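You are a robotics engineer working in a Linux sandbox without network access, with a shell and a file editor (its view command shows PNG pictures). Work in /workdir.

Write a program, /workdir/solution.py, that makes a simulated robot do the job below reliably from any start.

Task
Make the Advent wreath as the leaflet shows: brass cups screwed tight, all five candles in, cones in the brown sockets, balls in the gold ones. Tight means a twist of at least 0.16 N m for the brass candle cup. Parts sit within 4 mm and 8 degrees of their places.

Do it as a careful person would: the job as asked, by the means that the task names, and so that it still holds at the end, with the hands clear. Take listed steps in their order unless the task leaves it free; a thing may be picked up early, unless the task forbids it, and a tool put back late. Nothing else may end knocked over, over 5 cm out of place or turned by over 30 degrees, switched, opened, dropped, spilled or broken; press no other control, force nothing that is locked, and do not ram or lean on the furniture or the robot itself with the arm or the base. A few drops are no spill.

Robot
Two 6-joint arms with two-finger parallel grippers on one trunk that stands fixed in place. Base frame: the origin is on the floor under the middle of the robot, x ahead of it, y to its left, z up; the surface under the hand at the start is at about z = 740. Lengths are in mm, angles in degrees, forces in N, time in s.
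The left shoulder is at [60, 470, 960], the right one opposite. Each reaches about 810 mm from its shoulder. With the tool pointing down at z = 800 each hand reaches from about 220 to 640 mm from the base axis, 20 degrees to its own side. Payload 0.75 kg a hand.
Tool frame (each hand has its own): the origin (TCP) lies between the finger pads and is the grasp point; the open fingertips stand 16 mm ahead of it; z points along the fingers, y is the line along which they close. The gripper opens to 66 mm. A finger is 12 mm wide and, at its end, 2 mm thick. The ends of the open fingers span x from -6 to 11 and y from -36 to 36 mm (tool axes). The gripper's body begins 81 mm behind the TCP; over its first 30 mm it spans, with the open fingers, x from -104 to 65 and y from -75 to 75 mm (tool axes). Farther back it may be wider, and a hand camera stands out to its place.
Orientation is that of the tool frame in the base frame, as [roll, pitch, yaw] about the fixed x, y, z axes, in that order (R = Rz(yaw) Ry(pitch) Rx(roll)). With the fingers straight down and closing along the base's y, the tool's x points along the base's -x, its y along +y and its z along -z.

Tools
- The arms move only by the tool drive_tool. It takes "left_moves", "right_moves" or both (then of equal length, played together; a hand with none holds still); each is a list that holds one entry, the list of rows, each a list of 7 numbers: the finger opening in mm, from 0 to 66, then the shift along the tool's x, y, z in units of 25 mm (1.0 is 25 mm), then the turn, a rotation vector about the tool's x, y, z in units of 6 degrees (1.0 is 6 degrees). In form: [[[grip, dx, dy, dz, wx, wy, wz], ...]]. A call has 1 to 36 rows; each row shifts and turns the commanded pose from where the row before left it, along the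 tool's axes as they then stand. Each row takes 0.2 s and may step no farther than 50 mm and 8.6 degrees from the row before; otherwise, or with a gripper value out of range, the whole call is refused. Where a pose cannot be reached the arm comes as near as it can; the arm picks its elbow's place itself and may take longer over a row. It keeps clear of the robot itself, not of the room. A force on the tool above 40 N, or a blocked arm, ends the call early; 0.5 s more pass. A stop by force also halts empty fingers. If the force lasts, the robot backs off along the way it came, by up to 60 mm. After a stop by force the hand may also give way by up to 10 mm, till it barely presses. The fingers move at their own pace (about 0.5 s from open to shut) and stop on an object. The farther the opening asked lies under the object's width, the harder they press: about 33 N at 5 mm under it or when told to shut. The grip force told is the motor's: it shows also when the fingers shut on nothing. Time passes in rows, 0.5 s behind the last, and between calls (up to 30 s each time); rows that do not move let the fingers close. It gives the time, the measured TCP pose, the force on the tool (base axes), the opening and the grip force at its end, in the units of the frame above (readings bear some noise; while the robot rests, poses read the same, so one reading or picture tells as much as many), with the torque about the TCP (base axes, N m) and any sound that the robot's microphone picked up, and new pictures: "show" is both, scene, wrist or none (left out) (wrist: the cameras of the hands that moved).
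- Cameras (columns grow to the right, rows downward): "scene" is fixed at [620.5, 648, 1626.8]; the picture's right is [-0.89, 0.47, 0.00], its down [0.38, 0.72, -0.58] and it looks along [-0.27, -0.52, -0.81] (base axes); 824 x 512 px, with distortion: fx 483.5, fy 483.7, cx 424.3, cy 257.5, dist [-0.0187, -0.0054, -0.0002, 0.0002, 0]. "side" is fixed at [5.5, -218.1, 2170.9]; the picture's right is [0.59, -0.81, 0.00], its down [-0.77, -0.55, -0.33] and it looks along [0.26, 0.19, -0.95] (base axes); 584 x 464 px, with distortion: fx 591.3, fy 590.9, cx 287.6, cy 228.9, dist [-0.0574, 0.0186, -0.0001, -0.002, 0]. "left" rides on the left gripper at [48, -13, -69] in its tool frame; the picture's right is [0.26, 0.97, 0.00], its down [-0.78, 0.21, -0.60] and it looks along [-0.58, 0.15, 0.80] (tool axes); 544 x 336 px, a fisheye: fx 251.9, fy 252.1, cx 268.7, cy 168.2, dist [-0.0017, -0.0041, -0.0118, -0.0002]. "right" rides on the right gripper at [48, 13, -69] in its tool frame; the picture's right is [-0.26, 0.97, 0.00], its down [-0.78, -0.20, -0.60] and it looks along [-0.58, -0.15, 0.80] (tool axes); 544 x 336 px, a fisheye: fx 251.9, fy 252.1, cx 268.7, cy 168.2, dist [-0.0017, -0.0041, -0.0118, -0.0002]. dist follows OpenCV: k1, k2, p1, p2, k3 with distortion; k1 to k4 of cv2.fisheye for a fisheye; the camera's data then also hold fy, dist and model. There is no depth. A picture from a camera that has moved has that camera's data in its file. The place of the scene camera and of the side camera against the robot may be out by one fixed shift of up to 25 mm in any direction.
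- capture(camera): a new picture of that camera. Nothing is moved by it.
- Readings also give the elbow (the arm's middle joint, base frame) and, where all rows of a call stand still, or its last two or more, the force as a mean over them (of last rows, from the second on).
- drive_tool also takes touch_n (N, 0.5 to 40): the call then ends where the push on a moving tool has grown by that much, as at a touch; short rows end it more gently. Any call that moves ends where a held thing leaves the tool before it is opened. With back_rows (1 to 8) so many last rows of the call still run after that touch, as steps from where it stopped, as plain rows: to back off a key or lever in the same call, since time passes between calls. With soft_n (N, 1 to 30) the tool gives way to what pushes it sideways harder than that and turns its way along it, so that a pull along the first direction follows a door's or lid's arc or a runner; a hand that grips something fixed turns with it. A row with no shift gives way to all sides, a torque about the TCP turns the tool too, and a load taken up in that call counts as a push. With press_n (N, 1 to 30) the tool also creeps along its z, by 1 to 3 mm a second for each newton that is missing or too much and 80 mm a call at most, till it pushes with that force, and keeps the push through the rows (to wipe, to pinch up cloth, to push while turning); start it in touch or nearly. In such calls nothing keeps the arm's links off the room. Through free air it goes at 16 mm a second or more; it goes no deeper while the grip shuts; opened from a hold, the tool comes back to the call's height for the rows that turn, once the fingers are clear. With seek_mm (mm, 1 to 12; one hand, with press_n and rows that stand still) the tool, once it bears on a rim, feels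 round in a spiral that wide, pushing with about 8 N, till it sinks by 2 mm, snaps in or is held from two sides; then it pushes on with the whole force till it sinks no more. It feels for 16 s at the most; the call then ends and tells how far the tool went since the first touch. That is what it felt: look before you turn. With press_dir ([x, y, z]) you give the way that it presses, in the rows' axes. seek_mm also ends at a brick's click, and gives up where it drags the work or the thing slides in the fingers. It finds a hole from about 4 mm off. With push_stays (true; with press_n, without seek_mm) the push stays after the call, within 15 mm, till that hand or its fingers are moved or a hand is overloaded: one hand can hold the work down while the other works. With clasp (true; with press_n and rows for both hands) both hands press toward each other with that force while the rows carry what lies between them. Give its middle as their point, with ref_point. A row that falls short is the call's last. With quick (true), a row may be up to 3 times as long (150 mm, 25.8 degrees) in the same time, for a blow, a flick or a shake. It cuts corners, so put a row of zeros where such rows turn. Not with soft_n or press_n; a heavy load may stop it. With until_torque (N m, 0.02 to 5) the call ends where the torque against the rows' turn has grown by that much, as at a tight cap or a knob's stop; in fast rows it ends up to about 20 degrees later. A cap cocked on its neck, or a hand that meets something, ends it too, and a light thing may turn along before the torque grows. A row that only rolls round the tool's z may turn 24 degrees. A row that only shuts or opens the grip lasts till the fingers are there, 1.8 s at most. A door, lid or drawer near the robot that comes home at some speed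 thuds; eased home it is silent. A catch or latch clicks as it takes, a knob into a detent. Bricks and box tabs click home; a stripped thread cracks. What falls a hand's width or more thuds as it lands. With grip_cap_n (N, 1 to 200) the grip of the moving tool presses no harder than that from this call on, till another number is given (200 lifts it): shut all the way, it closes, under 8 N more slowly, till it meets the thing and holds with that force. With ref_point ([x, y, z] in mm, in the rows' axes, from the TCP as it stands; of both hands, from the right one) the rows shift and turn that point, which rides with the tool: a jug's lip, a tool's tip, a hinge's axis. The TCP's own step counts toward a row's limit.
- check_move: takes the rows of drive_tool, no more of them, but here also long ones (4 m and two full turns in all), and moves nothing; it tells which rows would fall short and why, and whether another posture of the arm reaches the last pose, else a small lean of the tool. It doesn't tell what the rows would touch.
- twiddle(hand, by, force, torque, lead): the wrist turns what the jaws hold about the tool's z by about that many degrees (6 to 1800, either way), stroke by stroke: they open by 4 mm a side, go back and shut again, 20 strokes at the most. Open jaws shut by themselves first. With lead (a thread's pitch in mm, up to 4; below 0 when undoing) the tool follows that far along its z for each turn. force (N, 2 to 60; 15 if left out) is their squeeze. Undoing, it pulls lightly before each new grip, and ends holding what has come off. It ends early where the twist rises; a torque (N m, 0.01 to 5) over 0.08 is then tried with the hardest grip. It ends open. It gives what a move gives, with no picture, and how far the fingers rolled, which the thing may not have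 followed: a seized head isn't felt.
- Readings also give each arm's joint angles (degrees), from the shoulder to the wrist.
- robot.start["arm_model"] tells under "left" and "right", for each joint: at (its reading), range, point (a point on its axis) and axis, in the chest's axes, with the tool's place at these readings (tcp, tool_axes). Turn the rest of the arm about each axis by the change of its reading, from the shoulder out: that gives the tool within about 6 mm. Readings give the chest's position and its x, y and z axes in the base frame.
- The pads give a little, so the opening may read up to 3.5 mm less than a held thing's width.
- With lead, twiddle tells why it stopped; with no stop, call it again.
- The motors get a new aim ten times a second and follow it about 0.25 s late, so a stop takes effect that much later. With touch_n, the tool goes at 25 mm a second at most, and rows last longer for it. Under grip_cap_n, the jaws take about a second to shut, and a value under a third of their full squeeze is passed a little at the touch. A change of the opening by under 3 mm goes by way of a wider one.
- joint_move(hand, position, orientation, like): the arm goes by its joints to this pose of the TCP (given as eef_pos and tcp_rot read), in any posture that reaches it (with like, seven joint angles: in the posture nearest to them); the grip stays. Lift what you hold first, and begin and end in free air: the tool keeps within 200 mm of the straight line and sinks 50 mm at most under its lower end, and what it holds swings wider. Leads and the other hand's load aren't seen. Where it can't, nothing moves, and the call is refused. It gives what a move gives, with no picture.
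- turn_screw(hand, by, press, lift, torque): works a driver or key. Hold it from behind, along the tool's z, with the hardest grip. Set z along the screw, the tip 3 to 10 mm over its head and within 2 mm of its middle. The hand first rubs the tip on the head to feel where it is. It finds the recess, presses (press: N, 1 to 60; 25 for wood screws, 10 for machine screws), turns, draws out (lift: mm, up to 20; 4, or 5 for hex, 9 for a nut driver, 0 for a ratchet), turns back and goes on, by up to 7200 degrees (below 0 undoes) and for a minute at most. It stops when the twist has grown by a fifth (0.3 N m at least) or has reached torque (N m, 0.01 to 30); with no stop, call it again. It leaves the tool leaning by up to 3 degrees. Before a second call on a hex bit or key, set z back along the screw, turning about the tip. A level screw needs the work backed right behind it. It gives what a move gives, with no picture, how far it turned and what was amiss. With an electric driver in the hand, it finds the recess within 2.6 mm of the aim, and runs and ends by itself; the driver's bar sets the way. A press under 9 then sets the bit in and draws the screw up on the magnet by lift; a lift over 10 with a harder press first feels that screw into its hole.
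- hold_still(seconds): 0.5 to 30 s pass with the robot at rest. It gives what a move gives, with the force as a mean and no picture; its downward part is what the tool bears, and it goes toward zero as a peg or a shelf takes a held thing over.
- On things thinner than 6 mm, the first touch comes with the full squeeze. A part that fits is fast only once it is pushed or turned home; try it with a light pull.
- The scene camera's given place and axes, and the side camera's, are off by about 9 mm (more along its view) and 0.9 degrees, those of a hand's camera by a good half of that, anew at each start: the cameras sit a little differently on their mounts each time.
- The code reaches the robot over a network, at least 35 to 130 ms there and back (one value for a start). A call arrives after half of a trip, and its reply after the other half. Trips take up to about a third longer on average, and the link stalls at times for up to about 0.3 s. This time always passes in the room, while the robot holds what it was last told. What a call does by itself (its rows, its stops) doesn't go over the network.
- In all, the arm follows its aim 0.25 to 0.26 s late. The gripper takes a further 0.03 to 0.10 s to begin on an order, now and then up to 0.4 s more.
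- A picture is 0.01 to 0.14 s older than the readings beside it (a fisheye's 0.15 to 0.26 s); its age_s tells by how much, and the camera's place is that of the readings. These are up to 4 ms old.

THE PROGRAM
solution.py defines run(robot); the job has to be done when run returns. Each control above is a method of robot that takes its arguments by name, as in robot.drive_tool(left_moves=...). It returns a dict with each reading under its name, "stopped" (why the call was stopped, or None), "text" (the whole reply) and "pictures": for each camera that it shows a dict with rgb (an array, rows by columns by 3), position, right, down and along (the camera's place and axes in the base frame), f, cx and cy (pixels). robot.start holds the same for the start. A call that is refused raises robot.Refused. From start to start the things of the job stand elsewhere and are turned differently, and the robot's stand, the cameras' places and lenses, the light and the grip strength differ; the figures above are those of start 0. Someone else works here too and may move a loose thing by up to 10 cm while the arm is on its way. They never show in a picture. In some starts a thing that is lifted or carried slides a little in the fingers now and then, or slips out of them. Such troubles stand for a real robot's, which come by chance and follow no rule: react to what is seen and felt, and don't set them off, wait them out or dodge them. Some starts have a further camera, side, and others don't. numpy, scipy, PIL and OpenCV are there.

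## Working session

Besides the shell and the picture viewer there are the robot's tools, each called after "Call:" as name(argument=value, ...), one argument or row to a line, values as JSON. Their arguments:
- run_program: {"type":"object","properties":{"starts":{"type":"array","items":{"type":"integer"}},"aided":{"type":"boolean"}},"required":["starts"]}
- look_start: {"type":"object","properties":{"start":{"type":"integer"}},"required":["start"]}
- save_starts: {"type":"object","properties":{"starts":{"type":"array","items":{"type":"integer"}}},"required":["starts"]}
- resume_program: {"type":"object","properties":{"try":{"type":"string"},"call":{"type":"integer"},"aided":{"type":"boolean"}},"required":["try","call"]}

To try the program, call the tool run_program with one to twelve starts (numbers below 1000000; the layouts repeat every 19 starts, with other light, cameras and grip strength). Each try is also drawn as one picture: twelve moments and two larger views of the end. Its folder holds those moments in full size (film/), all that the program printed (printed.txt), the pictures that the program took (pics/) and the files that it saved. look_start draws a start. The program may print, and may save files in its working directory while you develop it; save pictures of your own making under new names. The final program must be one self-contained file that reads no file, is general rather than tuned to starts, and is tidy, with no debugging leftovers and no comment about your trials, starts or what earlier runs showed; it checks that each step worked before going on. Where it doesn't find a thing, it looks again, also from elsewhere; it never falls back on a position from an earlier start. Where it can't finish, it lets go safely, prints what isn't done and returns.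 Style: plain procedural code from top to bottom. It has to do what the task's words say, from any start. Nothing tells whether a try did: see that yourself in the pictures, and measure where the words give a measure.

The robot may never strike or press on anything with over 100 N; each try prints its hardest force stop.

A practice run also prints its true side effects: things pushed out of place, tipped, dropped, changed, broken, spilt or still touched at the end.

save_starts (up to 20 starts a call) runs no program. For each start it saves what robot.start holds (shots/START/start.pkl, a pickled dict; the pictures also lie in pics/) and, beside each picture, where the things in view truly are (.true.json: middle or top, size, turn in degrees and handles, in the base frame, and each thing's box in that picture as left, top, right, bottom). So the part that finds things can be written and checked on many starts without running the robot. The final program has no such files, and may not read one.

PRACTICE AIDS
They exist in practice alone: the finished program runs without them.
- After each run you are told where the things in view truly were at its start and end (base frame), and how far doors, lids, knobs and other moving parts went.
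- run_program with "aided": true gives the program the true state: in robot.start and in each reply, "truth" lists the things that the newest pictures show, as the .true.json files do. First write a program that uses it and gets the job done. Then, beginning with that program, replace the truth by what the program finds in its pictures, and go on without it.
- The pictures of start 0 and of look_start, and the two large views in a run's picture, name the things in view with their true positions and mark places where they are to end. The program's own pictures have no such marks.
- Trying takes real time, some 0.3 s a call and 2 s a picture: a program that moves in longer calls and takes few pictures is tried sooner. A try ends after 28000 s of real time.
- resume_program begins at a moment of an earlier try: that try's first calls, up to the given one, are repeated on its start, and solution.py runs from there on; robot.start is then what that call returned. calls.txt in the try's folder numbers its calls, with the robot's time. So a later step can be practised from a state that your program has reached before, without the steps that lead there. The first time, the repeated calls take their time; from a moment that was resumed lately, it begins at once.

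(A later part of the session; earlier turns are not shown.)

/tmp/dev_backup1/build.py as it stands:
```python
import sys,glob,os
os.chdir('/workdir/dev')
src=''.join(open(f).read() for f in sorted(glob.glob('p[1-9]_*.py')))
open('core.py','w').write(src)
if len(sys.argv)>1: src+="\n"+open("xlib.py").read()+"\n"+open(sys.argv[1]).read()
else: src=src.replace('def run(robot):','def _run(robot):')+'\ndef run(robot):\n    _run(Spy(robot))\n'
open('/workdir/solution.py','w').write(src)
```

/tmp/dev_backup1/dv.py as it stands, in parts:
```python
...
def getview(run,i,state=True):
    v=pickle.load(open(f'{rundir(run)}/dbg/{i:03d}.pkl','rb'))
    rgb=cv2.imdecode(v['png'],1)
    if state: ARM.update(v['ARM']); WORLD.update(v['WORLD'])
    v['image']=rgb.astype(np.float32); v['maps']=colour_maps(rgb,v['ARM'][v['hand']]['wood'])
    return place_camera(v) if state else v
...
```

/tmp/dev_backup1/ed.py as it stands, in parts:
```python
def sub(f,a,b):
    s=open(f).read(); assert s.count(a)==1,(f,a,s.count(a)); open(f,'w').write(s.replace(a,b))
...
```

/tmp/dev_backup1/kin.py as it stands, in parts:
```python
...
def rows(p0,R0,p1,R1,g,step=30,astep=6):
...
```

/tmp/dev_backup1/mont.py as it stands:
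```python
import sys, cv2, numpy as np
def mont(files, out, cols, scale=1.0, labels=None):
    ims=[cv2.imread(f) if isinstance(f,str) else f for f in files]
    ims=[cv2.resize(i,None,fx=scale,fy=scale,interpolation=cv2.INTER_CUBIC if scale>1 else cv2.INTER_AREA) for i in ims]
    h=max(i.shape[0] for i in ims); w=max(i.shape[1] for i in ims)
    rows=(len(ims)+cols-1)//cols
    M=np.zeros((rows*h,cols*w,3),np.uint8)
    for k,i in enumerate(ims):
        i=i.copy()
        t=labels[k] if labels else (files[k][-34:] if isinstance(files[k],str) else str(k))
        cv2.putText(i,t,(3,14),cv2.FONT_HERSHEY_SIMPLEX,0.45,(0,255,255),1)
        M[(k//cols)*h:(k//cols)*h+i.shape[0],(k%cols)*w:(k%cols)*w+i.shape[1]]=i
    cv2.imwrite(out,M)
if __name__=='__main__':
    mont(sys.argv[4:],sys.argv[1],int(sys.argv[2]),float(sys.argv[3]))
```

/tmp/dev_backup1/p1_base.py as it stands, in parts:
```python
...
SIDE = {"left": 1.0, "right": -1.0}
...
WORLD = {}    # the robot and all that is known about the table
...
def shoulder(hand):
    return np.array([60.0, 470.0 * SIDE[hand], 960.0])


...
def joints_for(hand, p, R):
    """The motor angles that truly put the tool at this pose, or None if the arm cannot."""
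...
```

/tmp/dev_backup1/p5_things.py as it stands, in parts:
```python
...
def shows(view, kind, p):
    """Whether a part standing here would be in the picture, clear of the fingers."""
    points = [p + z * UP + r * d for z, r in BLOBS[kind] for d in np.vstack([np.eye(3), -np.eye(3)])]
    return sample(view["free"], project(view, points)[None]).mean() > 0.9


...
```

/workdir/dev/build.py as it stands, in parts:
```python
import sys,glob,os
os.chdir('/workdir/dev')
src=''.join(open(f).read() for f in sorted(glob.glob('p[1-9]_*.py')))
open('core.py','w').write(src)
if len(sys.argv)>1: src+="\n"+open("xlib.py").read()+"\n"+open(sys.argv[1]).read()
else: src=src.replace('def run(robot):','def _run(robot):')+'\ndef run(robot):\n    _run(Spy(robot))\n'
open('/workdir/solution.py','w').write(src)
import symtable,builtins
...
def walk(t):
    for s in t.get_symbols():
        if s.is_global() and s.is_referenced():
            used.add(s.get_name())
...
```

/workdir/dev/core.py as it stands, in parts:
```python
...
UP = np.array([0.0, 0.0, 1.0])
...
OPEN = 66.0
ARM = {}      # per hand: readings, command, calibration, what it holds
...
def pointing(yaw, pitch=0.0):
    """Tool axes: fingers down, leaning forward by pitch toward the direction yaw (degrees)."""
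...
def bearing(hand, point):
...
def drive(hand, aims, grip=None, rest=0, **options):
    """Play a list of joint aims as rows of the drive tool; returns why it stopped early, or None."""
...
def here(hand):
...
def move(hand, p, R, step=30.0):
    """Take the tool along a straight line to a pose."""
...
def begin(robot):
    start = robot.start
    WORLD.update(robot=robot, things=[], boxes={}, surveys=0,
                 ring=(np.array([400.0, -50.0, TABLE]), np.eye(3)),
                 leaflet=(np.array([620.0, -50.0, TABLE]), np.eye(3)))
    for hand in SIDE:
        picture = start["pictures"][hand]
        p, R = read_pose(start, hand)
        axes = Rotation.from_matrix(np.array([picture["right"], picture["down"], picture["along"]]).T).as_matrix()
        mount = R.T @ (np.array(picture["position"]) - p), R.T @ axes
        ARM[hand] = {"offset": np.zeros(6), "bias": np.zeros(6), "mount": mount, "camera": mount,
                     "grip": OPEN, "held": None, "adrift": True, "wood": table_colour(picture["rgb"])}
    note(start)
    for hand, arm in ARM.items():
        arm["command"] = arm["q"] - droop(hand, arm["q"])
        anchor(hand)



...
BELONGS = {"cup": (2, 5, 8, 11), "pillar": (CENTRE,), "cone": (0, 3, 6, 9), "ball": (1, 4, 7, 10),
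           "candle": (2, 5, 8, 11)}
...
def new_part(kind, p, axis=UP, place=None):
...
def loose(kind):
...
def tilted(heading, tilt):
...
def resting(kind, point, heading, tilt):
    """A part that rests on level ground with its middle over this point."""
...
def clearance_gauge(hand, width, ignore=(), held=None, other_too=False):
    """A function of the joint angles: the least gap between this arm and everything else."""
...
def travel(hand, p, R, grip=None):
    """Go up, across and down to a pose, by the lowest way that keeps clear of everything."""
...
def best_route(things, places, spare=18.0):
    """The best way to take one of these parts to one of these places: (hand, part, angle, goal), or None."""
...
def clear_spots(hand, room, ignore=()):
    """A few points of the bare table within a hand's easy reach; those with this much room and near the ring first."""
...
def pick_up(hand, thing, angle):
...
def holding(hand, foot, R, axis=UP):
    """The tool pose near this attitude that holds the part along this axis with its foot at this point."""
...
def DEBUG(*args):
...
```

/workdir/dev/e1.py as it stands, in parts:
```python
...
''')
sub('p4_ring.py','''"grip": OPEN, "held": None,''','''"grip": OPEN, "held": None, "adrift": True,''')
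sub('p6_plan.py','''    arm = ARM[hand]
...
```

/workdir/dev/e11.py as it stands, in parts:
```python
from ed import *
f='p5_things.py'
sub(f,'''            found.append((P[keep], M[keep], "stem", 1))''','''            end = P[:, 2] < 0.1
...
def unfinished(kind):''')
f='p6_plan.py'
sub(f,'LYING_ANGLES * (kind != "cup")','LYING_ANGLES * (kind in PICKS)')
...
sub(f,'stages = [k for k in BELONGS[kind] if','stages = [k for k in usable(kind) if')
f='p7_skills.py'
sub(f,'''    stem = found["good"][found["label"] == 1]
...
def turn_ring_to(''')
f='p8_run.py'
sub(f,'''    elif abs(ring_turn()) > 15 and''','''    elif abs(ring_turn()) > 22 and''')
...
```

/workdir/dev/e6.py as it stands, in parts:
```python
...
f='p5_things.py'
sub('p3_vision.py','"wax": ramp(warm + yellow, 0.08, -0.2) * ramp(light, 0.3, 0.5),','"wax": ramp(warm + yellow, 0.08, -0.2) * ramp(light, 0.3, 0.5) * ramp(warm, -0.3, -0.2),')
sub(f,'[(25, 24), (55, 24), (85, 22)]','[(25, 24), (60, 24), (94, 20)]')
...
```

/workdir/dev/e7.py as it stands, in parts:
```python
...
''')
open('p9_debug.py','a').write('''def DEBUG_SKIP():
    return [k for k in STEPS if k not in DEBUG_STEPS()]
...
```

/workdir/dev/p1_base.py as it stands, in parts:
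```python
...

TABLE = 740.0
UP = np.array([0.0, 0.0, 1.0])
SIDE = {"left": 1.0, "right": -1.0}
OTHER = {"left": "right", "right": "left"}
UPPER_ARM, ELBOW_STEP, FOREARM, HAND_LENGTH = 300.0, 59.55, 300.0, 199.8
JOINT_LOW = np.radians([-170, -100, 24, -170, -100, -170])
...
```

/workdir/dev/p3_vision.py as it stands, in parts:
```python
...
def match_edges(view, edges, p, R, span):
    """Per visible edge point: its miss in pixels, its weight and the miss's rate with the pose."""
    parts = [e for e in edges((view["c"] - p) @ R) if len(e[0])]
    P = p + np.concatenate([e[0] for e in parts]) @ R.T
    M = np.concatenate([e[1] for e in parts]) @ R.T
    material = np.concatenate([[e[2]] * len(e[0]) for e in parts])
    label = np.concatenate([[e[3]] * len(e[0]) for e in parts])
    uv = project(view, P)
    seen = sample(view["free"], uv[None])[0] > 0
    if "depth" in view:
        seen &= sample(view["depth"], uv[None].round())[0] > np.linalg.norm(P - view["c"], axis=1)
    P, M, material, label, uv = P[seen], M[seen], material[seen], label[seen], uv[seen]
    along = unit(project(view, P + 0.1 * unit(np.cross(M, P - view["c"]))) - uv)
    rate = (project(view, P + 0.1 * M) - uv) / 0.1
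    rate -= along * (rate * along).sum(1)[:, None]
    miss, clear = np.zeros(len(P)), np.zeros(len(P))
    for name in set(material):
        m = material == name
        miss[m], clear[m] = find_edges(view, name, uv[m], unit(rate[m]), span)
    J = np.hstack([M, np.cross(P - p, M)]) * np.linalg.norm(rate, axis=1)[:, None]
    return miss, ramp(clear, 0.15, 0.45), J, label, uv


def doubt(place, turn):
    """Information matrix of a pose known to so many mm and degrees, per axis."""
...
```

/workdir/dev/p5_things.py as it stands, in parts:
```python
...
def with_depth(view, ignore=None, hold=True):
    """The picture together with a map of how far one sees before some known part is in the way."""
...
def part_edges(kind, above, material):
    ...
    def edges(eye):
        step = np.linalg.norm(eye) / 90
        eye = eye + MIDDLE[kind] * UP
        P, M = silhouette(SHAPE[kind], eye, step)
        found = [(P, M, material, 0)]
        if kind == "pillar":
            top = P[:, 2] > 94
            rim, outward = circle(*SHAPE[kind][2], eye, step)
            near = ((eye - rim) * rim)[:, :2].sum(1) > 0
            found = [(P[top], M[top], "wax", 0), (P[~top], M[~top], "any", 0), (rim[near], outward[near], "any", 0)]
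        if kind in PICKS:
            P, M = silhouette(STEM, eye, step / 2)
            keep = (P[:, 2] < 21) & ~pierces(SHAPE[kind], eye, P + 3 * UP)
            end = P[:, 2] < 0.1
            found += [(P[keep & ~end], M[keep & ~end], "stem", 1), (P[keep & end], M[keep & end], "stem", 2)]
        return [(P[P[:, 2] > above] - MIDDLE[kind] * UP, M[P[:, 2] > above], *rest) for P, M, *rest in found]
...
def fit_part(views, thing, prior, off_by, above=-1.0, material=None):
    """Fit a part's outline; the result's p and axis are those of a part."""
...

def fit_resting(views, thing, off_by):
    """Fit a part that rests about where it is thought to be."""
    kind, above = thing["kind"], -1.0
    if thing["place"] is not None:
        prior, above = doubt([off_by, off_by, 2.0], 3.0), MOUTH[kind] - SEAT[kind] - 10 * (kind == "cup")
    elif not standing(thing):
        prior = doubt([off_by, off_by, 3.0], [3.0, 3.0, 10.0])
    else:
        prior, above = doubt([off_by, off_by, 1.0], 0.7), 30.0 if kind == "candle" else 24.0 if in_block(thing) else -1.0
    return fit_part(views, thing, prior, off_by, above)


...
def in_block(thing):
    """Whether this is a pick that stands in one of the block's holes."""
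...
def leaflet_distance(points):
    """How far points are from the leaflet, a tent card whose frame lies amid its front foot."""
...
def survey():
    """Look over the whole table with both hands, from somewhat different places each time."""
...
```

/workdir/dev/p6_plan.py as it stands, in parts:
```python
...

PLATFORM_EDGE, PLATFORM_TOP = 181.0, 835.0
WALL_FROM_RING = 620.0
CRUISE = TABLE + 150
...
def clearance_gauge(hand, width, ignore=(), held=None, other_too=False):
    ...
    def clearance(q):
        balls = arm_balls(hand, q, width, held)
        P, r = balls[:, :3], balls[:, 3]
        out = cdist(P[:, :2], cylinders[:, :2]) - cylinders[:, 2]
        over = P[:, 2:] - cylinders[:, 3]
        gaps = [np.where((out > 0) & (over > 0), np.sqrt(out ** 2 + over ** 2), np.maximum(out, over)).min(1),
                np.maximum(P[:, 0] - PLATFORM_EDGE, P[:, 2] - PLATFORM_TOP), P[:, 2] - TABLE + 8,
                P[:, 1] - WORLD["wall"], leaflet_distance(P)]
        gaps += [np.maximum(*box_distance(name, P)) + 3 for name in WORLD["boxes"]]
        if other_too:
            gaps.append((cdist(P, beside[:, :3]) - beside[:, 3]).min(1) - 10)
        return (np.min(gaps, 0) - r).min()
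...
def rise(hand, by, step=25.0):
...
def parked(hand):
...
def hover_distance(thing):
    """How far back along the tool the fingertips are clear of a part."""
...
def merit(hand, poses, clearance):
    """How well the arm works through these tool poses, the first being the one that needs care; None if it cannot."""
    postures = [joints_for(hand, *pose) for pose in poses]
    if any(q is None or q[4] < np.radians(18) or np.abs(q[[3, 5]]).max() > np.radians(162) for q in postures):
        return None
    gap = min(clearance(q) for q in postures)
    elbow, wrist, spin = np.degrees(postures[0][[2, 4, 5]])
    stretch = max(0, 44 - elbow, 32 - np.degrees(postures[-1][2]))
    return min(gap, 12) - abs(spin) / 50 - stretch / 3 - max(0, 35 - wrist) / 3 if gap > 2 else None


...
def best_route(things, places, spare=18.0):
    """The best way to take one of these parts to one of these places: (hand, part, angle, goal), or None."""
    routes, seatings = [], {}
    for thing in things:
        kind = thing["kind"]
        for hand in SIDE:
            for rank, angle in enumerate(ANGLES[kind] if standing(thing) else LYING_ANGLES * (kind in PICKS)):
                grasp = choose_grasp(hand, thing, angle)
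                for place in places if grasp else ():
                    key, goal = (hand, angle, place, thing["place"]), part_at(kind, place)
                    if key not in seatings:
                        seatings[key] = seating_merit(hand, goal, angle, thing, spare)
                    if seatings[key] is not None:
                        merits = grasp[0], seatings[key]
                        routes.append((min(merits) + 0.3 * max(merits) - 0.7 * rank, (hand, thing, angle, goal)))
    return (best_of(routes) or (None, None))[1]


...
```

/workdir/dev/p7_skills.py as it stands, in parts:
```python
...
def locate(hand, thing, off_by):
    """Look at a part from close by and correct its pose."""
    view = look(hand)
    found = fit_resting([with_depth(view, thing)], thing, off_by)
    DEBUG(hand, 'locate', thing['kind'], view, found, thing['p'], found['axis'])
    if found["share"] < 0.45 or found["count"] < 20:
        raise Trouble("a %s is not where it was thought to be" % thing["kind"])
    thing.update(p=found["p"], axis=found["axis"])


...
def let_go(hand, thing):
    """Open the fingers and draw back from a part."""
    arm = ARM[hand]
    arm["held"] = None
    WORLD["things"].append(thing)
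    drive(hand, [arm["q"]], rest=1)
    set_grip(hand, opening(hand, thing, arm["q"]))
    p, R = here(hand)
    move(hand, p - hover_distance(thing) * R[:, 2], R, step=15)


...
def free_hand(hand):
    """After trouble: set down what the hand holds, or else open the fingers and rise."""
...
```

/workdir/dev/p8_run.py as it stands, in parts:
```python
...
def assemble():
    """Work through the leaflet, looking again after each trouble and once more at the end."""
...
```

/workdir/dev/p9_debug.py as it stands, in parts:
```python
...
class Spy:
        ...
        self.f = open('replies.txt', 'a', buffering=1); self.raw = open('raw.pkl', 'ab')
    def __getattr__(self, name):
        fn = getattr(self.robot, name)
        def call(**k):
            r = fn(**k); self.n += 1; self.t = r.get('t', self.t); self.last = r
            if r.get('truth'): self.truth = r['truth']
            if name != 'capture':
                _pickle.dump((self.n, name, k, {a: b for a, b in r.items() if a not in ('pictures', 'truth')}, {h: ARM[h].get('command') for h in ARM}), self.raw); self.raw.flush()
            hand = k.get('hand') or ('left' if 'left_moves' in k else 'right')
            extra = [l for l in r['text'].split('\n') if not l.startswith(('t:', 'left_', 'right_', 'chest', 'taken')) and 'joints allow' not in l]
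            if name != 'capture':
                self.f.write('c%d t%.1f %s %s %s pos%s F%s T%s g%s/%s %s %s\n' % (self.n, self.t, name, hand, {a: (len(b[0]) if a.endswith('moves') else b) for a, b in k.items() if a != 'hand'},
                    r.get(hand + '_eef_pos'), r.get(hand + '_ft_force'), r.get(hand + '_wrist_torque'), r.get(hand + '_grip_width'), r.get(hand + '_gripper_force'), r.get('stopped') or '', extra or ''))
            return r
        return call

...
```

```bash
cd /workdir/dev; cat ed.py; cat > e12.py <<'E'
from ed import *
# the platform hides what is low beside it
sub('p1_base.py','''TABLE = 740.0
''','''TABLE = 740.0
# The robot's platform, and the half width and the top of each arm's foot on it.
PLATFORM_EDGE, PLATFORM_TOP = 181.0, 835.0
FOOT_SIZE, FOOT_TOP = 76.0, 985.0
''')
sub('p6_plan.py','''PLATFORM_EDGE, PLATFORM_TOP = 181.0, 835.0
''','')
sub('p3_vision.py','''    if "depth" in view:
''','''    if view["c"][0] < PLATFORM_EDGE:
        x, _, z = view["c"]
        seen &= (P[:, 0] - x) * (z - PLATFORM_TOP) > (z - P[:, 2]) * (PLATFORM_EDGE - x)
    if "depth" in view:
''')
sub('p6_plan.py','''        gaps = [np.where(''','''        from_foot = np.abs(P - shoulder(hand)) - [FOOT_SIZE, FOOT_SIZE, FOOT_TOP - shoulder(hand)[2]]
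        gaps = [np.where(''')
sub('p6_plan.py','''                P[:, 1] - WORLD["wall"], leaflet_distance(P)]
        gaps += [np.maximum(*box''','''                np.linalg.norm(np.maximum(from_foot, 0), axis=1), P[:, 1] - WORLD["wall"], leaflet_distance(P)]
        gaps += [np.maximum(*box''')
# do not repeat what has failed
sub('p6_plan.py','''    return min(gap, 12) - abs(spin) / 50 - stretch / 3 - max(0, 35 - wrist) / 3 if gap > 2 else None
''','''    failures = sum(h == hand and np.linalg.norm(p - poses[0][0]) < 110 and np.trace(R.T @ poses[0][1]) > 2.6
                   for h, p, R in WORLD["failures"])
    worth = min(gap, 12) - abs(spin) / 50 - stretch / 3 - max(0, 35 - wrist) / 3 - 6 * max(0, failures - 1)
    return worth if gap > 2 else None
''')
sub('p6_plan.py','''    """How well the arm works through these tool poses, the first being the one that needs care; None if it cannot."""''',
'''    """How well the arm works through these tool poses, the first being the one that needs care; None if it cannot.
    A pose like those in which it has failed more than once counts for less."""''')
sub('p4_ring.py','''things=[], boxes={}, surveys=0,''','''things=[], boxes={}, surveys=0, failures=[],''')
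sub('p8_run.py','''    for hand in SIDE:
        free_hand(hand)
    survey()''','''    WORLD["failures"] += [(hand, *here(hand)) for hand in SIDE if not parked(hand)]
    for hand in SIDE:
        free_hand(hand)
    survey()''')
# close looks
sub('p5_things.py','''[(P[top], M[top], "wax", 0),''','''[(P[top], M[top], material, 0),''')
sub('p5_things.py','''def fit_resting(views, thing, off_by):
    """Fit a part that rests about where it is thought to be."""
    kind, above = thing["kind"], -1.0''','''def fit_resting(views, thing, off_by, close=False):
    """Fit a part that rests about where it is thought to be; close to it, the arm's error in height shows."""
    kind, above = thing["kind"], -1.0''')
sub('p5_things.py','''        prior, above = doubt([off_by, off_by, 1.0], 0.7), 30.0 if kind == "candle" else 24.0 if in_block(thing) else -1.0
    return fit_part(views, thing, prior, off_by, above)''','''        prior = doubt([off_by, off_by, 3.0 if close else 1.0], 0.7)
        above = 30.0 if kind == "candle" else 24.0 if in_block(thing) else -1.0
    return fit_part(views, thing, prior, off_by, above, "any" if close and kind == "pillar" else None)''')
sub('p7_skills.py','''fit_resting([with_depth(view, thing)], thing, off_by)
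    DEBUG(hand, 'locate\'''','''fit_resting([with_depth(view, thing)], thing, off_by, close=True)
    DEBUG(hand, 'locate\'''')
sub('p7_skills.py','''    move(hand, p - hover_distance(thing) * R[:, 2], R, step=15)
''','''    back = p - hover_distance(thing) * R[:, 2]
    if joints_for(hand, back, R) is None:
        rise(hand, back[2] - p[2], step=15)
    else:
        move(hand, back, R, step=15)
''')
E
python3 e12.py && python3 build.py; cat g3.py | head -40
```

```text
def sub(f,a,b):
    s=open(f).read(); assert s.count(a)==1,(f,a,s.count(a)); open(f,'w').write(s.replace(a,b))
def cut(f,a,b,new):
    s=open(f).read(); i=s.index(a); j=s.index(b,i+1) if b else len(s); open(f,'w').write(s[:i]+new+s[j:])
unused ['_time', 'slices', 'SOUNDS']
from c1 import *
import time,copy
core.DEBUG=lambda *a:None
rng=np.random.default_rng(1)
for run in sys.argv[1:]:
    v=getview(run,surveys(run)[-1]); base=list(WORLD['things']); print(run,len(base),WORLD['ring'][0])
    for h in SIDE: ARM[h]['q']=joints_for(h,*parking(h))
    for kind in ["cup"]:
        res=[];t0=time.time()
        for n in range(14):
            WORLD['things']=[t for t in base if STEPS.index(t['kind'])>STEPS.index(kind)]+[new_part(k,spot(p,SEAT[k]),place=p) for k in STEPS[:STEPS.index(kind)] for p in BELONGS[k]]
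            while 1:
                pt=np.array([rng.uniform(230,600),rng.uniform(-50,520)*(1 if kind in PICKS else -1),740.]); c=posts()
                th=resting(kind,pt,rng.uniform(0,360),rng.choice(TILTS[kind][1:]))
                P=np.vstack(pieces(th))
                if (cdist(P[:,:2],c[:,:2])-c[:,2]).min()>3 and leaflet_distance(P).min()>3 and P[:,0].min()>185 and all(box_distance(b,P)[0].min()>3 for b in WORLD['boxes']): break
            WORLD['things'].append(th); pl=[BELONGS[kind][-1]]; s=''
            for step in range(4):
                if best_route([th],BELONGS[kind]): s+='R'; break
                w=best_shift([th],BELONGS[kind])
                if not w: s+='X%s'%pt[:2].round(); break
                s+='s%d'%tilt_of(w[3]); forget(th); th=at_rest(w[3]); WORLD['things'].append(th)
            res.append(s)
        print('  ',kind,res,round(time.time()-t0,1))
```

```bash
cd /workdir/dev; cat > b3.py <<'E'
from dv import *
import re,collections
core.DEBUG=lambda *a:None
def vec(s): return np.array(s.split(),float)
for d in sorted(glob.glob('/workdir/runs/019_*')):
    run=d.split('/')[-1]; first=True; k=0
    for l in open(d+'/debug.txt'):
        m=re.search(r'#(\d+) \w+ locate (pillar) \[n(\d+) s(\S+) p\[(.*?)\] sp.*?\]\] \[(.*?)\] \[(.*?)\]',l)
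        if not m or k>1: continue
        k+=1
        v=getview(run,int(m[1])); th=loose('pillar')[0]
        w=[with_depth(v,th)]; off=7 if k==1 else 2.5
        a=fit_resting(w,th,off,True); th=dict(th,p=a['p'],axis=a['axis'])
        fl=dict(th,p=th['p']+100*th['axis'],axis=-th['axis'])
        b=fit_resting(w,fl,3,True); a2=fit_resting(w,th,3,True)
        print(run,m[1],a2['count'],round(a2['share'],2),'flipped',b['count'],round(b['share'],2))
E
python3 b3.py
```

```text
019_start0 100 207 0.75 flipped 157 0.75
019_start0 101 348 0.8 flipped 229 0.81
019_start1 85 230 0.9 flipped 182 0.98
019_start1 86 322 0.85 flipped 180 0.73
019_start17 88 251 0.93 flipped 142 0.7
019_start17 89 345 0.89 flipped 192 0.73
019_start2 85 228 0.93 flipped 168 0.89
019_start2 86 310 0.85 flipped 191 0.73
019_start29 88 168 0.8 flipped 125 0.93
019_start29 89 202 0.91 flipped 64 0.57
019_start3 117 223 0.89 flipped 155 0.84
019_start3 118 355 0.89 flipped 159 0.64
019_start30 73 231 0.86 flipped 155 0.77
019_start30 74 358 0.87 flipped 177 0.68
019_start31 120 221 0.86 flipped 163 0.86
019_start31 121 327 0.85 flipped 173 0.69
019_start4 85 199 0.82 flipped 142 0.78
019_start4 86 298 0.83 flipped 157 0.65
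019_start6 85 230 0.89 flipped 145 0.75
019_start6 86 303 0.79 flipped 163 0.66
019_start7 94 226 0.89 flipped 164 0.86
019_start7 95 312 0.82 flipped 180 0.7
019_start9 184 219 0.91 flipped 150 0.91
019_start9 185 261 0.85 flipped 135 0.73
```

```bash
cd /workdir/dev; cat > e13.py <<'E'
from ed import *
sub('p9_debug.py','''            r = fn(**k); self.n += 1;''','''            r = self.inject(fn, k) if name == 'drive_tool' else None
            r = r or fn(**k); self.n += 1;''')
sub('p9_debug.py','''    def __getattr__(self, name):''','''        self.no = int(_os.getcwd().split('start')[-1]); self.rng = np.random.default_rng(self.no)
        try: self.drops = list(eval(open('/workdir/dev/drops.txt').read()).get(self.no, ()))
        except Exception: self.drops = []
    def inject(self, fn, k):
        hand = 'left' if 'left_moves' in k else 'right'; rows = k[hand + '_moves'][0]; held = ARM[hand]['held']
        if not (held and held['kind'] in self.drops and len(rows) > 5 and rows[0][0] == 0 and len(k) == 1 and max(abs(r[1]) + abs(r[2]) for r in rows) > 0.5 and self.rng.random() < 0.6): return None
        self.drops.remove(held['kind']); n = int(self.rng.integers(0, len(rows) - 1))
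        fn(**{hand + '_moves': [rows[:n] + [[66] + r[1:] for r in rows[n:n + 2]] + [[66, 0, 0, 0, 0, 0, 0]] * 2]})
        r = dict(fn(**{hand + '_moves': [[[0, 0, 0, 0, 0, 0, 0]]]})); r['stopped'] = 'the held thing left the tool'; r['text'] += ' left the tool'
        DEBUG('INJECTED', held['kind'], r[hand + '_eef_pos'])
        return r
    def __getattr__(self, name):''')
E
python3 e13.py; python3 build.py; echo "{s:('pillar',) for s in range(100,130)}" > steps.txt; echo "{s:('pillar',) for s in range(100,130)}" > drops.txt
```

```text
unused ['slices', 'SOUNDS', '_time']
```

Call:
run_program(
  starts=[100,101,102,103,104,105,106,107],
  aided=true,
)

```text
start 100: the program ran to its end; ended at 263 s after 181 calls; force stops 0; side effects: none; picture: runs/020_start100/film.png
truly, at the start (base frame, mm): fir wreath ring middle [408.0, -99.0, 759.0], turned -93.0 degrees; red candle middle [523.0, -326.0, 821.0], turned -90.0 degrees; pine cone pick middle [522.0, 344.0, 775.0], turned -93.0 degrees; gold ball pick middle [453.0, 329.0, 774.0], turned -2.0 degrees; red candle middle [524.0, -382.0, 821.0], turned -90.0 degrees; pine cone pick middle [380.0, 110.0, 775.0], turned -4.0 degrees; gold ball pick middle [317.0, 132.0, 753.0], turned 64.0 degrees; red candle middle [524.0, -438.0, 821.0], turned -90.0 degrees; pine cone pick middle [339.0, 391.0, 775.0], turned 122.0 degrees; gold ball pick middle [602.0, 151.0, 774.0], turned 135.0 degrees; red candle middle [524.0, -494.0, 821.0], turned -90.0 degrees; pine cone pick middle [328.0, 330.0, 775.0], turned 87.0 degrees; gold ball pick middle [612.0, 260.0, 774.0], turned 6.0 degrees; white pillar candle middle [288.0, -610.0, 790.0], turned 62.0 degrees; brass candle cup middle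 [314.0, -317.0, 758.0], turned 107.0 degrees; brass candle cup middle [398.0, -604.0, 758.0], turned -92.0 degrees
truly, at the end (base frame, mm): fir wreath ring middle [408.0, -99.0, 759.0], turned -93.0 degrees; red candle middle [523.0, -326.0, 821.0], turned -90.0 degrees; pine cone pick middle [522.0, 344.0, 775.0], turned -93.0 degrees; gold ball pick middle [453.0, 329.0, 774.0], turned -2.0 degrees; red candle middle [524.0, -382.0, 821.0], turned -90.0 degrees; pine cone pick middle [380.0, 110.0, 775.0], turned -4.0 degrees; gold ball pick middle [317.0, 132.0, 753.0], turned 64.0 degrees; red candle middle [524.0, -438.0, 821.0], turned -90.0 degrees; pine cone pick middle [339.0, 391.0, 775.0], turned 122.0 degrees; gold ball pick middle [602.0, 151.0, 774.0], turned 135.0 degrees; red candle middle [524.0, -494.0, 821.0], turned -90.0 degrees; pine cone pick middle [328.0, 330.0, 775.0], turned 87.0 degrees; gold ball pick middle [612.0, 260.0, 774.0], turned 6.0 degrees; white pillar candle middle [408.0, -99.0, 801.0], turned 142.0 degrees; brass candle cup middle [314.0, -317.0, 758.0], turned 107.0 degrees; brass candle cup middle [398.0, -604.0, 758.0], turned -92.0 degrees
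Not done: brass cups screwed tight (4 missing)
Not done: cones in the brown sockets (4 missing)
Not done: balls in the gold sockets (4 missing)
Not done: red candles in the cups (4 missing)

start 101: the program ran to its end; ended at 235 s after 177 calls; force stops 0; side effects: none; picture: runs/020_start101/film.png
truly, at the start (base frame, mm): fir wreath ring middle [352.0, -9.0, 759.0], turned -89.0 degrees; red candle middle [492.0, -261.0, 821.0], turned -98.0 degrees; pine cone pick middle [257.0, 513.0, 775.0], turned -157.0 degrees; gold ball pick middle [477.0, 511.0, 774.0], turned 92.0 degrees; red candle middle [484.0, -316.0, 821.0], turned -98.0 degrees; pine cone pick middle [344.0, 485.0, 775.0], turned 147.0 degrees; gold ball pick middle [292.0, 230.0, 773.0], turned -171.0 degrees; red candle middle [476.0, -372.0, 821.0], turned -98.0 degrees; pine cone pick middle [444.0, 186.0, 775.0], turned -91.0 degrees; gold ball pick middle [383.0, 194.0, 774.0], turned 31.0 degrees; red candle middle [469.0, -427.0, 821.0], turned -98.0 degrees; pine cone pick middle [597.0, 417.0, 775.0], turned 33.0 degrees; gold ball pick middle [481.0, 288.0, 774.0], turned -8.0 degrees; white pillar candle middle [366.0, -406.0, 790.0], turned -65.0 degrees; brass candle cup middle [393.0, -275.0, 758.0], turned -172.0 degrees; brass candle cup middle [216.0, -405.0, 758.0], turned -160.0 degrees
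truly, at the end (base frame, mm): fir wreath ring middle [352.0, -9.0, 759.0], turned -89.0 degrees; red candle middle [492.0, -261.0, 821.0], turned -98.0 degrees; pine cone pick middle [257.0, 513.0, 775.0], turned -157.0 degrees; gold ball pick middle [477.0, 511.0, 774.0], turned 92.0 degrees; red candle middle [484.0, -316.0, 821.0], turned -98.0 degrees; pine cone pick middle [344.0, 485.0, 775.0], turned 147.0 degrees; gold ball pick middle [292.0, 230.0, 773.0], turned -171.0 degrees; red candle middle [476.0, -372.0, 821.0], turned -98.0 degrees; pine cone pick middle [444.0, 186.0, 775.0], turned -91.0 degrees; gold ball pick middle [383.0, 194.0, 774.0], turned 31.0 degrees; red candle middle [469.0, -427.0, 821.0], turned -98.0 degrees; pine cone pick middle [597.0, 417.0, 775.0], turned 33.0 degrees; gold ball pick middle [481.0, 288.0, 774.0], turned -8.0 degrees; white pillar candle middle [351.0, -9.0, 801.0], turned -19.0 degrees; brass candle cup middle [393.0, -275.0, 758.0], turned -172.0 degrees; brass candle cup middle [216.0, -405.0, 758.0], turned -160.0 degrees
Not done: brass cups screwed tight (4 missing)
Not done: cones in the brown sockets (4 missing)
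Not done: balls in the gold sockets (4 missing)
Not done: red candles in the cups (4 missing)

start 102: the program ran to its end; ended at 326 s after 241 calls; force stops 0; side effects: none; picture: runs/020_start102/film.png
truly, at the start (base frame, mm): fir wreath ring middle [431.0, -3.0, 759.0], turned -93.0 degrees; red candle middle [577.0, -236.0, 821.0], turned -80.0 degrees; pine cone pick middle [344.0, 217.0, 775.0], turned 85.0 degrees; gold ball pick middle [400.0, 216.0, 774.0], turned 5.0 degrees; red candle middle [586.0, -291.0, 821.0], turned -80.0 degrees; pine cone pick middle [600.0, 302.0, 775.0], turned 155.0 degrees; gold ball pick middle [483.0, 451.0, 773.0], turned -145.0 degrees; red candle middle [595.0, -347.0, 821.0], turned -80.0 degrees; pine cone pick middle [294.0, 485.0, 775.0], turned -134.0 degrees; gold ball pick middle [408.0, 484.0, 774.0], turned 47.0 degrees; red candle middle [605.0, -402.0, 821.0], turned -80.0 degrees; pine cone pick middle [595.0, 228.0, 775.0], turned 84.0 degrees; gold ball pick middle [478.0, 221.0, 774.0], turned 94.0 degrees; white pillar candle middle [486.0, -379.0, 790.0], turned -51.0 degrees; brass candle cup middle [291.0, -236.0, 758.0], turned 42.0 degrees; brass candle cup middle [347.0, -419.0, 758.0], turned 145.0 degrees
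truly, at the end (base frame, mm): fir wreath ring middle [431.0, -3.0, 759.0], turned -93.0 degrees; red candle middle [577.0, -236.0, 821.0], turned -80.0 degrees; pine cone pick middle [344.0, 217.0, 775.0], turned 85.0 degrees; gold ball pick middle [400.0, 216.0, 774.0], turned 5.0 degrees; red candle middle [586.0, -291.0, 821.0], turned -80.0 degrees; pine cone pick middle [600.0, 302.0, 775.0], turned 155.0 degrees; gold ball pick middle [483.0, 451.0, 773.0], turned -145.0 degrees; red candle middle [595.0, -347.0, 821.0], turned -80.0 degrees; pine cone pick middle [294.0, 485.0, 775.0], turned -134.0 degrees; gold ball pick middle [408.0, 484.0, 774.0], turned 47.0 degrees; red candle middle [605.0, -402.0, 821.0], turned -80.0 degrees; pine cone pick middle [595.0, 228.0, 775.0], turned 84.0 degrees; gold ball pick middle [478.0, 221.0, 774.0], turned 94.0 degrees; white pillar candle middle [431.0, -3.0, 801.0], turned -17.0 degrees; brass candle cup middle [291.0, -236.0, 758.0], turned 42.0 degrees; brass candle cup middle [347.0, -419.0, 758.0], turned 145.0 degrees
Trouble: a part slipped out of the right hand
Not done: brass cups screwed tight (4 missing)
Not done: cones in the brown sockets (4 missing)
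Not done: balls in the gold sockets (4 missing)
Not done: red candles in the cups (4 missing)

start 103: the program ran to its end; ended at 347 s after 238 calls; force stops 0; side effects: none; picture: runs/020_start103/film.png
truly, at the start (base frame, mm): fir wreath ring middle [377.0, -67.0, 759.0], turned -90.0 degrees; red candle middle [525.0, -271.0, 821.0], turned -90.0 degrees; pine cone pick middle [234.0, 389.0, 775.0], turned 148.0 degrees; gold ball pick middle [624.0, 426.0, 774.0], turned -113.0 degrees; red candle middle [525.0, -327.0, 821.0], turned -90.0 degrees; pine cone pick middle [458.0, 396.0, 775.0], turned -101.0 degrees; gold ball pick middle [534.0, 206.0, 773.0], turned -117.0 degrees; red candle middle [525.0, -383.0, 821.0], turned -90.0 degrees; pine cone pick middle [395.0, 421.0, 775.0], turned 50.0 degrees; gold ball pick middle [642.0, 154.0, 774.0], turned 179.0 degrees; red candle middle [525.0, -439.0, 821.0], turned -90.0 degrees; pine cone pick middle [384.0, 145.0, 775.0], turned 155.0 degrees; gold ball pick middle [688.0, 268.0, 774.0], turned -109.0 degrees; white pillar candle middle [251.0, -561.0, 790.0], turned 75.0 degrees; brass candle cup middle [426.0, -454.0, 758.0], turned 15.0 degrees; brass candle cup middle [326.0, -470.0, 758.0], turned -108.0 degrees
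truly, at the end (base frame, mm): fir wreath ring middle [377.0, -67.0, 759.0], turned -90.0 degrees; red candle middle [525.0, -271.0, 821.0], turned -90.0 degrees; pine cone pick middle [234.0, 389.0, 775.0], turned 148.0 degrees; gold ball pick middle [624.0, 426.0, 774.0], turned -113.0 degrees; red candle middle [525.0, -327.0, 821.0], turned -90.0 degrees; pine cone pick middle [458.0, 396.0, 775.0], turned -101.0 degrees; gold ball pick middle [534.0, 206.0, 773.0], turned -117.0 degrees; red candle middle [525.0, -383.0, 821.0], turned -90.0 degrees; pine cone pick middle [395.0, 421.0, 775.0], turned 50.0 degrees; gold ball pick middle [642.0, 154.0, 774.0], turned 179.0 degrees; red candle middle [525.0, -439.0, 821.0], turned -90.0 degrees; pine cone pick middle [384.0, 145.0, 775.0], turned 155.0 degrees; gold ball pick middle [688.0, 268.0, 774.0], turned -109.0 degrees; white pillar candle middle [377.0, -68.0, 801.0], turned 150.0 degrees; brass candle cup middle [426.0, -454.0, 758.0], turned 15.0 degrees; brass candle cup middle [326.0, -470.0, 758.0], turned -108.0 degrees
Trouble: a part slipped out of the right hand
Not done: brass cups screwed tight (4 missing)
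Not done: cones in the brown sockets (4 missing)
Not done: balls in the gold sockets (4 missing)
Not done: red candles in the cups (4 missing)

start 104: the program ran to its end; ended at 248 s after 181 calls; force stops 0; side effects: none; picture: runs/020_start104/film.png
truly, at the start (base frame, mm): fir wreath ring middle [398.0, -10.0, 759.0], turned -91.0 degrees; red candle middle [459.0, -242.0, 821.0], turned -94.0 degrees; pine cone pick middle [494.0, 189.0, 775.0], turned -68.0 degrees; gold ball pick middle [278.0, 249.0, 774.0], turned 14.0 degrees; red candle middle [455.0, -298.0, 821.0], turned -94.0 degrees; pine cone pick middle [257.0, 398.0, 775.0], turned -135.0 degrees; gold ball pick middle [427.0, 213.0, 773.0], turned 60.0 degrees; red candle middle [451.0, -354.0, 821.0], turned -94.0 degrees; pine cone pick middle [338.0, 232.0, 775.0], turned 34.0 degrees; gold ball pick middle [462.0, 416.0, 774.0], turned -97.0 degrees; red candle middle [448.0, -410.0, 821.0], turned -94.0 degrees; pine cone pick middle [599.0, 395.0, 775.0], turned 31.0 degrees; gold ball pick middle [496.0, 303.0, 774.0], turned 116.0 degrees; white pillar candle middle [223.0, -459.0, 790.0], turned 106.0 degrees; brass candle cup middle [367.0, -366.0, 758.0], turned 120.0 degrees; brass candle cup middle [331.0, -510.0, 758.0], turned -84.0 degrees
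truly, at the end (base frame, mm): fir wreath ring middle [398.0, -10.0, 759.0], turned -91.0 degrees; red candle middle [459.0, -242.0, 821.0], turned -94.0 degrees; pine cone pick middle [494.0, 189.0, 775.0], turned -68.0 degrees; gold ball pick middle [278.0, 249.0, 774.0], turned 14.0 degrees; red candle middle [455.0, -298.0, 821.0], turned -94.0 degrees; pine cone pick middle [257.0, 398.0, 775.0], turned -135.0 degrees; gold ball pick middle [427.0, 213.0, 773.0], turned 60.0 degrees; red candle middle [451.0, -354.0, 821.0], turned -94.0 degrees; pine cone pick middle [338.0, 232.0, 775.0], turned 34.0 degrees; gold ball pick middle [462.0, 416.0, 774.0], turned -97.0 degrees; red candle middle [448.0, -410.0, 821.0], turned -94.0 degrees; pine cone pick middle [599.0, 395.0, 775.0], turned 31.0 degrees; gold ball pick middle [496.0, 303.0, 774.0], turned 116.0 degrees; white pillar candle middle [398.0, -10.0, 801.0], turned 18.0 degrees; brass candle cup middle [367.0, -366.0, 758.0], turned 120.0 degrees; brass candle cup middle [331.0, -510.0, 758.0], turned -84.0 degrees
Not done: brass cups screwed tight (4 missing)
Not done: cones in the brown sockets (4 missing)
Not done: balls in the gold sockets (4 missing)
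Not done: red candles in the cups (4 missing)

start 105: the program ran to its end; ended at 258 s after 178 calls; force stops 0; side effects: none; picture: runs/020_start105/film.png
truly, at the start (base frame, mm): fir wreath ring middle [355.0, -9.0, 759.0], turned -90.0 degrees; red candle middle [502.0, -232.0, 821.0], turned -79.0 degrees; pine cone pick middle [540.0, 200.0, 775.0], turned -126.0 degrees; gold ball pick middle [243.0, 270.0, 779.0], turned -85.0 degrees; red candle middle [513.0, -287.0, 821.0], turned -79.0 degrees; pine cone pick middle [321.0, 472.0, 775.0], turned -119.0 degrees; gold ball pick middle [272.0, 189.0, 773.0], turned 86.0 degrees; red candle middle [523.0, -342.0, 821.0], turned -79.0 degrees; pine cone pick middle [387.0, 396.0, 775.0], turned -20.0 degrees; gold ball pick middle [453.0, 204.0, 774.0], turned -12.0 degrees; red candle middle [533.0, -397.0, 821.0], turned -79.0 degrees; pine cone pick middle [530.0, 302.0, 775.0], turned -154.0 degrees; gold ball pick middle [513.0, 439.0, 774.0], turned -112.0 degrees; white pillar candle middle [206.0, -407.0, 790.0], turned -9.0 degrees; brass candle cup middle [242.0, -242.0, 758.0], turned -102.0 degrees; brass candle cup middle [308.0, -446.0, 758.0], turned 152.0 degrees
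truly, at the end (base frame, mm): fir wreath ring middle [355.0, -9.0, 759.0], turned -90.0 degrees; red candle middle [502.0, -232.0, 821.0], turned -79.0 degrees; pine cone pick middle [540.0, 200.0, 775.0], turned -126.0 degrees; gold ball pick middle [243.0, 270.0, 779.0], turned -85.0 degrees; red candle middle [513.0, -287.0, 821.0], turned -79.0 degrees; pine cone pick middle [321.0, 472.0, 775.0], turned -119.0 degrees; gold ball pick middle [272.0, 189.0, 773.0], turned 86.0 degrees; red candle middle [523.0, -342.0, 821.0], turned -79.0 degrees; pine cone pick middle [387.0, 396.0, 775.0], turned -20.0 degrees; gold ball pick middle [453.0, 204.0, 774.0], turned -12.0 degrees; red candle middle [533.0, -397.0, 821.0], turned -79.0 degrees; pine cone pick middle [530.0, 302.0, 775.0], turned -154.0 degrees; gold ball pick middle [513.0, 439.0, 774.0], turned -112.0 degrees; white pillar candle middle [354.0, -9.0, 801.0], turned 55.0 degrees; brass candle cup middle [242.0, -242.0, 758.0], turned -102.0 degrees; brass candle cup middle [308.0, -446.0, 758.0], turned 152.0 degrees
Not done: brass cups screwed tight (4 missing)
Not done: cones in the brown sockets (4 missing)
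Not done: balls in the gold sockets (4 missing)
Not done: red candles in the cups (4 missing)

start 106: the program ran to its end; ended at 262 s after 181 calls; force stops 0; side effects: none; picture: runs/020_start106/film.png
truly, at the start (base frame, mm): fir wreath ring middle [364.0, -113.0, 759.0], turned -88.0 degrees; red candle middle [472.0, -328.0, 821.0], turned -89.0 degrees; pine cone pick middle [200.0, 88.0, 775.0], turned -107.0 degrees; gold ball pick middle [352.0, 100.0, 774.0], turned -136.0 degrees; red candle middle [473.0, -384.0, 821.0], turned -89.0 degrees; pine cone pick middle [340.0, 371.0, 775.0], turned 152.0 degrees; gold ball pick middle [578.0, 292.0, 773.0], turned -11.0 degrees; red candle middle [474.0, -440.0, 821.0], turned -89.0 degrees; pine cone pick middle [372.0, 300.0, 775.0], turned 102.0 degrees; gold ball pick middle [502.0, 325.0, 774.0], turned -88.0 degrees; red candle middle [476.0, -496.0, 821.0], turned -89.0 degrees; pine cone pick middle [451.0, 261.0, 781.0], turned -89.0 degrees; gold ball pick middle [553.0, 174.0, 774.0], turned -24.0 degrees; white pillar candle middle [371.0, -494.0, 790.0], turned -132.0 degrees; brass candle cup middle [592.0, -481.0, 758.0], turned 70.0 degrees; brass candle cup middle [291.0, -359.0, 758.0], turned -87.0 degrees
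truly, at the end (base frame, mm): fir wreath ring middle [364.0, -113.0, 759.0], turned -88.0 degrees; red candle middle [472.0, -328.0, 821.0], turned -89.0 degrees; pine cone pick middle [200.0, 88.0, 775.0], turned -107.0 degrees; gold ball pick middle [352.0, 100.0, 774.0], turned -136.0 degrees; red candle middle [473.0, -384.0, 821.0], turned -89.0 degrees; pine cone pick middle [340.0, 371.0, 775.0], turned 152.0 degrees; gold ball pick middle [578.0, 292.0, 773.0], turned -11.0 degrees; red candle middle [474.0, -440.0, 821.0], turned -89.0 degrees; pine cone pick middle [372.0, 300.0, 775.0], turned 102.0 degrees; gold ball pick middle [502.0, 325.0, 774.0], turned -88.0 degrees; red candle middle [476.0, -496.0, 821.0], turned -89.0 degrees; gold ball pick middle [553.0, 174.0, 774.0], turned -24.0 degrees; white pillar candle middle [363.0, -114.0, 801.0], turned -78.0 degrees; brass candle cup middle [592.0, -481.0, 758.0], turned 70.0 degrees; brass candle cup middle [291.0, -359.0, 758.0], turned -87.0 degrees; brass candle cup middle [370.0, -350.0, 758.0], turned -167.0 degrees
Not done: brass cups screwed tight (4 missing)
Not done: cones in the brown sockets (4 missing)
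Not done: balls in the gold sockets (4 missing)
Not done: red candles in the cups (4 missing)

start 107: the program ran to its end; ended at 263 s after 178 calls; force stops 0; side effects: none; picture: runs/020_start107/film.png
truly, at the start (base frame, mm): fir wreath ring middle [435.0, -64.0, 759.0], turned -88.0 degrees; red candle middle [525.0, -320.0, 821.0], turned -85.0 degrees; pine cone pick middle [590.0, 358.0, 775.0], turned -74.0 degrees; gold ball pick middle [270.0, 138.0, 774.0], turned 172.0 degrees; red candle middle [530.0, -376.0, 821.0], turned -85.0 degrees; pine cone pick middle [381.0, 426.0, 775.0], turned 40.0 degrees; gold ball pick middle [529.0, 144.0, 773.0], turned 170.0 degrees; red candle middle [534.0, -432.0, 821.0], turned -85.0 degrees; pine cone pick middle [649.0, 250.0, 775.0], turned 12.0 degrees; gold ball pick middle [301.0, 421.0, 774.0], turned -14.0 degrees; red candle middle [539.0, -488.0, 821.0], turned -85.0 degrees; pine cone pick middle [653.0, 327.0, 775.0], turned -136.0 degrees; gold ball pick middle [353.0, 161.0, 774.0], turned -138.0 degrees; white pillar candle middle [303.0, -492.0, 790.0], turned 26.0 degrees; brass candle cup middle [428.0, -455.0, 758.0], turned -61.0 degrees; brass candle cup middle [395.0, -282.0, 758.0], turned -84.0 degrees
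truly, at the end (base frame, mm): fir wreath ring middle [435.0, -65.0, 759.0], turned -88.0 degrees; red candle middle [525.0, -320.0, 821.0], turned -85.0 degrees; pine cone pick middle [590.0, 358.0, 775.0], turned -74.0 degrees; gold ball pick middle [270.0, 138.0, 774.0], turned 172.0 degrees; red candle middle [530.0, -376.0, 821.0], turned -85.0 degrees; pine cone pick middle [381.0, 426.0, 775.0], turned 40.0 degrees; gold ball pick middle [529.0, 144.0, 773.0], turned 170.0 degrees; red candle middle [534.0, -432.0, 821.0], turned -85.0 degrees; pine cone pick middle [649.0, 250.0, 775.0], turned 12.0 degrees; gold ball pick middle [301.0, 421.0, 774.0], turned -14.0 degrees; red candle middle [539.0, -488.0, 821.0], turned -85.0 degrees; pine cone pick middle [653.0, 327.0, 775.0], turned -136.0 degrees; gold ball pick middle [353.0, 161.0, 774.0], turned -138.0 degrees; white pillar candle middle [435.0, -65.0, 801.0], turned 75.0 degrees; brass candle cup middle [428.0, -455.0, 758.0], turned -61.0 degrees; brass candle cup middle [395.0, -282.0, 758.0], turned -84.0 degrees
Not done: brass cups screwed tight (4 missing)
Not done: cones in the brown sockets (4 missing)
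Not done: balls in the gold sockets (4 missing)
Not done: red candles in the cups (4 missing)
```

```bash
cd /workdir/dev; grep -h INJ ../runs/020*/debug.txt; cat > e14.py <<'E'
from ed import *
sub('p8_run.py','''        survey()
        assemble()''','''        survey()
        DEBUG_PREPARE()
        assemble()''')
open('p9_debug.py','a').write('''
def DEBUG_PREPARE():
    rb = WORLD['robot']
    try: kinds = eval(open('/workdir/dev/topple.txt').read()).get(rb.no, ())
    except Exception: kinds = ()
    for kind in kinds:
        try:
            hand, thing, angle, goal = best_route(loose(kind), BELONGS[kind])
            pick_up(hand, thing, angle); spots = clear_spots(hand, 90)
            for _ in range(200):
                pt = spots[rb.rng.integers(len(spots))]; axis = tilted(rb.rng.uniform(0, 360), 45 if kind != 'cup' else 60)
                g = new_part(kind, pt + 45 * UP - 40 * axis * [1, 1, 0], axis)
                R = pointing(bearing(hand, pt) + rb.rng.uniform(-90, 90)); p, R = holding(hand, g['p'], R, axis); p, R = holding(hand, g['p'], R, axis)
                q = joints_for(hand, p, R)
                if q is not None and q[4] > 0.4 and clearance_gauge(hand, 66, held=ARM[hand]['held'])(q) > 15: break
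            travel(hand, p, R); ARM[hand]['held'] = None; drive(hand, [ARM[hand]['q']], OPEN, rest=6); rise(hand, 60)
            WORLD['things'].append(resting(kind, pt, np.degrees(np.arctan2(axis[1], axis[0])), 90))
            DEBUG('TOPPLED', kind, pt, axis)
        except Trouble as e: DEBUG('PREPARE FAILED', e); free_hand(hand)
    if kinds:
        survey(); r = rb.robot.drive_tool(left_moves=[[[OPEN, 0, 0, 0, 0, 0, 0]]], show='scene')
        cv2.imwrite('toppled.png', r['pictures']['scene']['rgb'][:, :, ::-1])
        for t in r['truth']:
            if t['tilt'] > 5: DEBUG('TRUE', t)
''')
E
python3 e14.py; python3 build.py; echo "{}" > drops.txt; echo "{s:('pillar',) for s in range(108,130)}" > topple.txt
```

```text
c114 t153  INJECTED pillar [499.1, -139.1, 902.6]
c114 t161  INJECTED pillar [310.4, -535.1, 908.7]
unused ['SOUNDS', '_time', 'slices']
```

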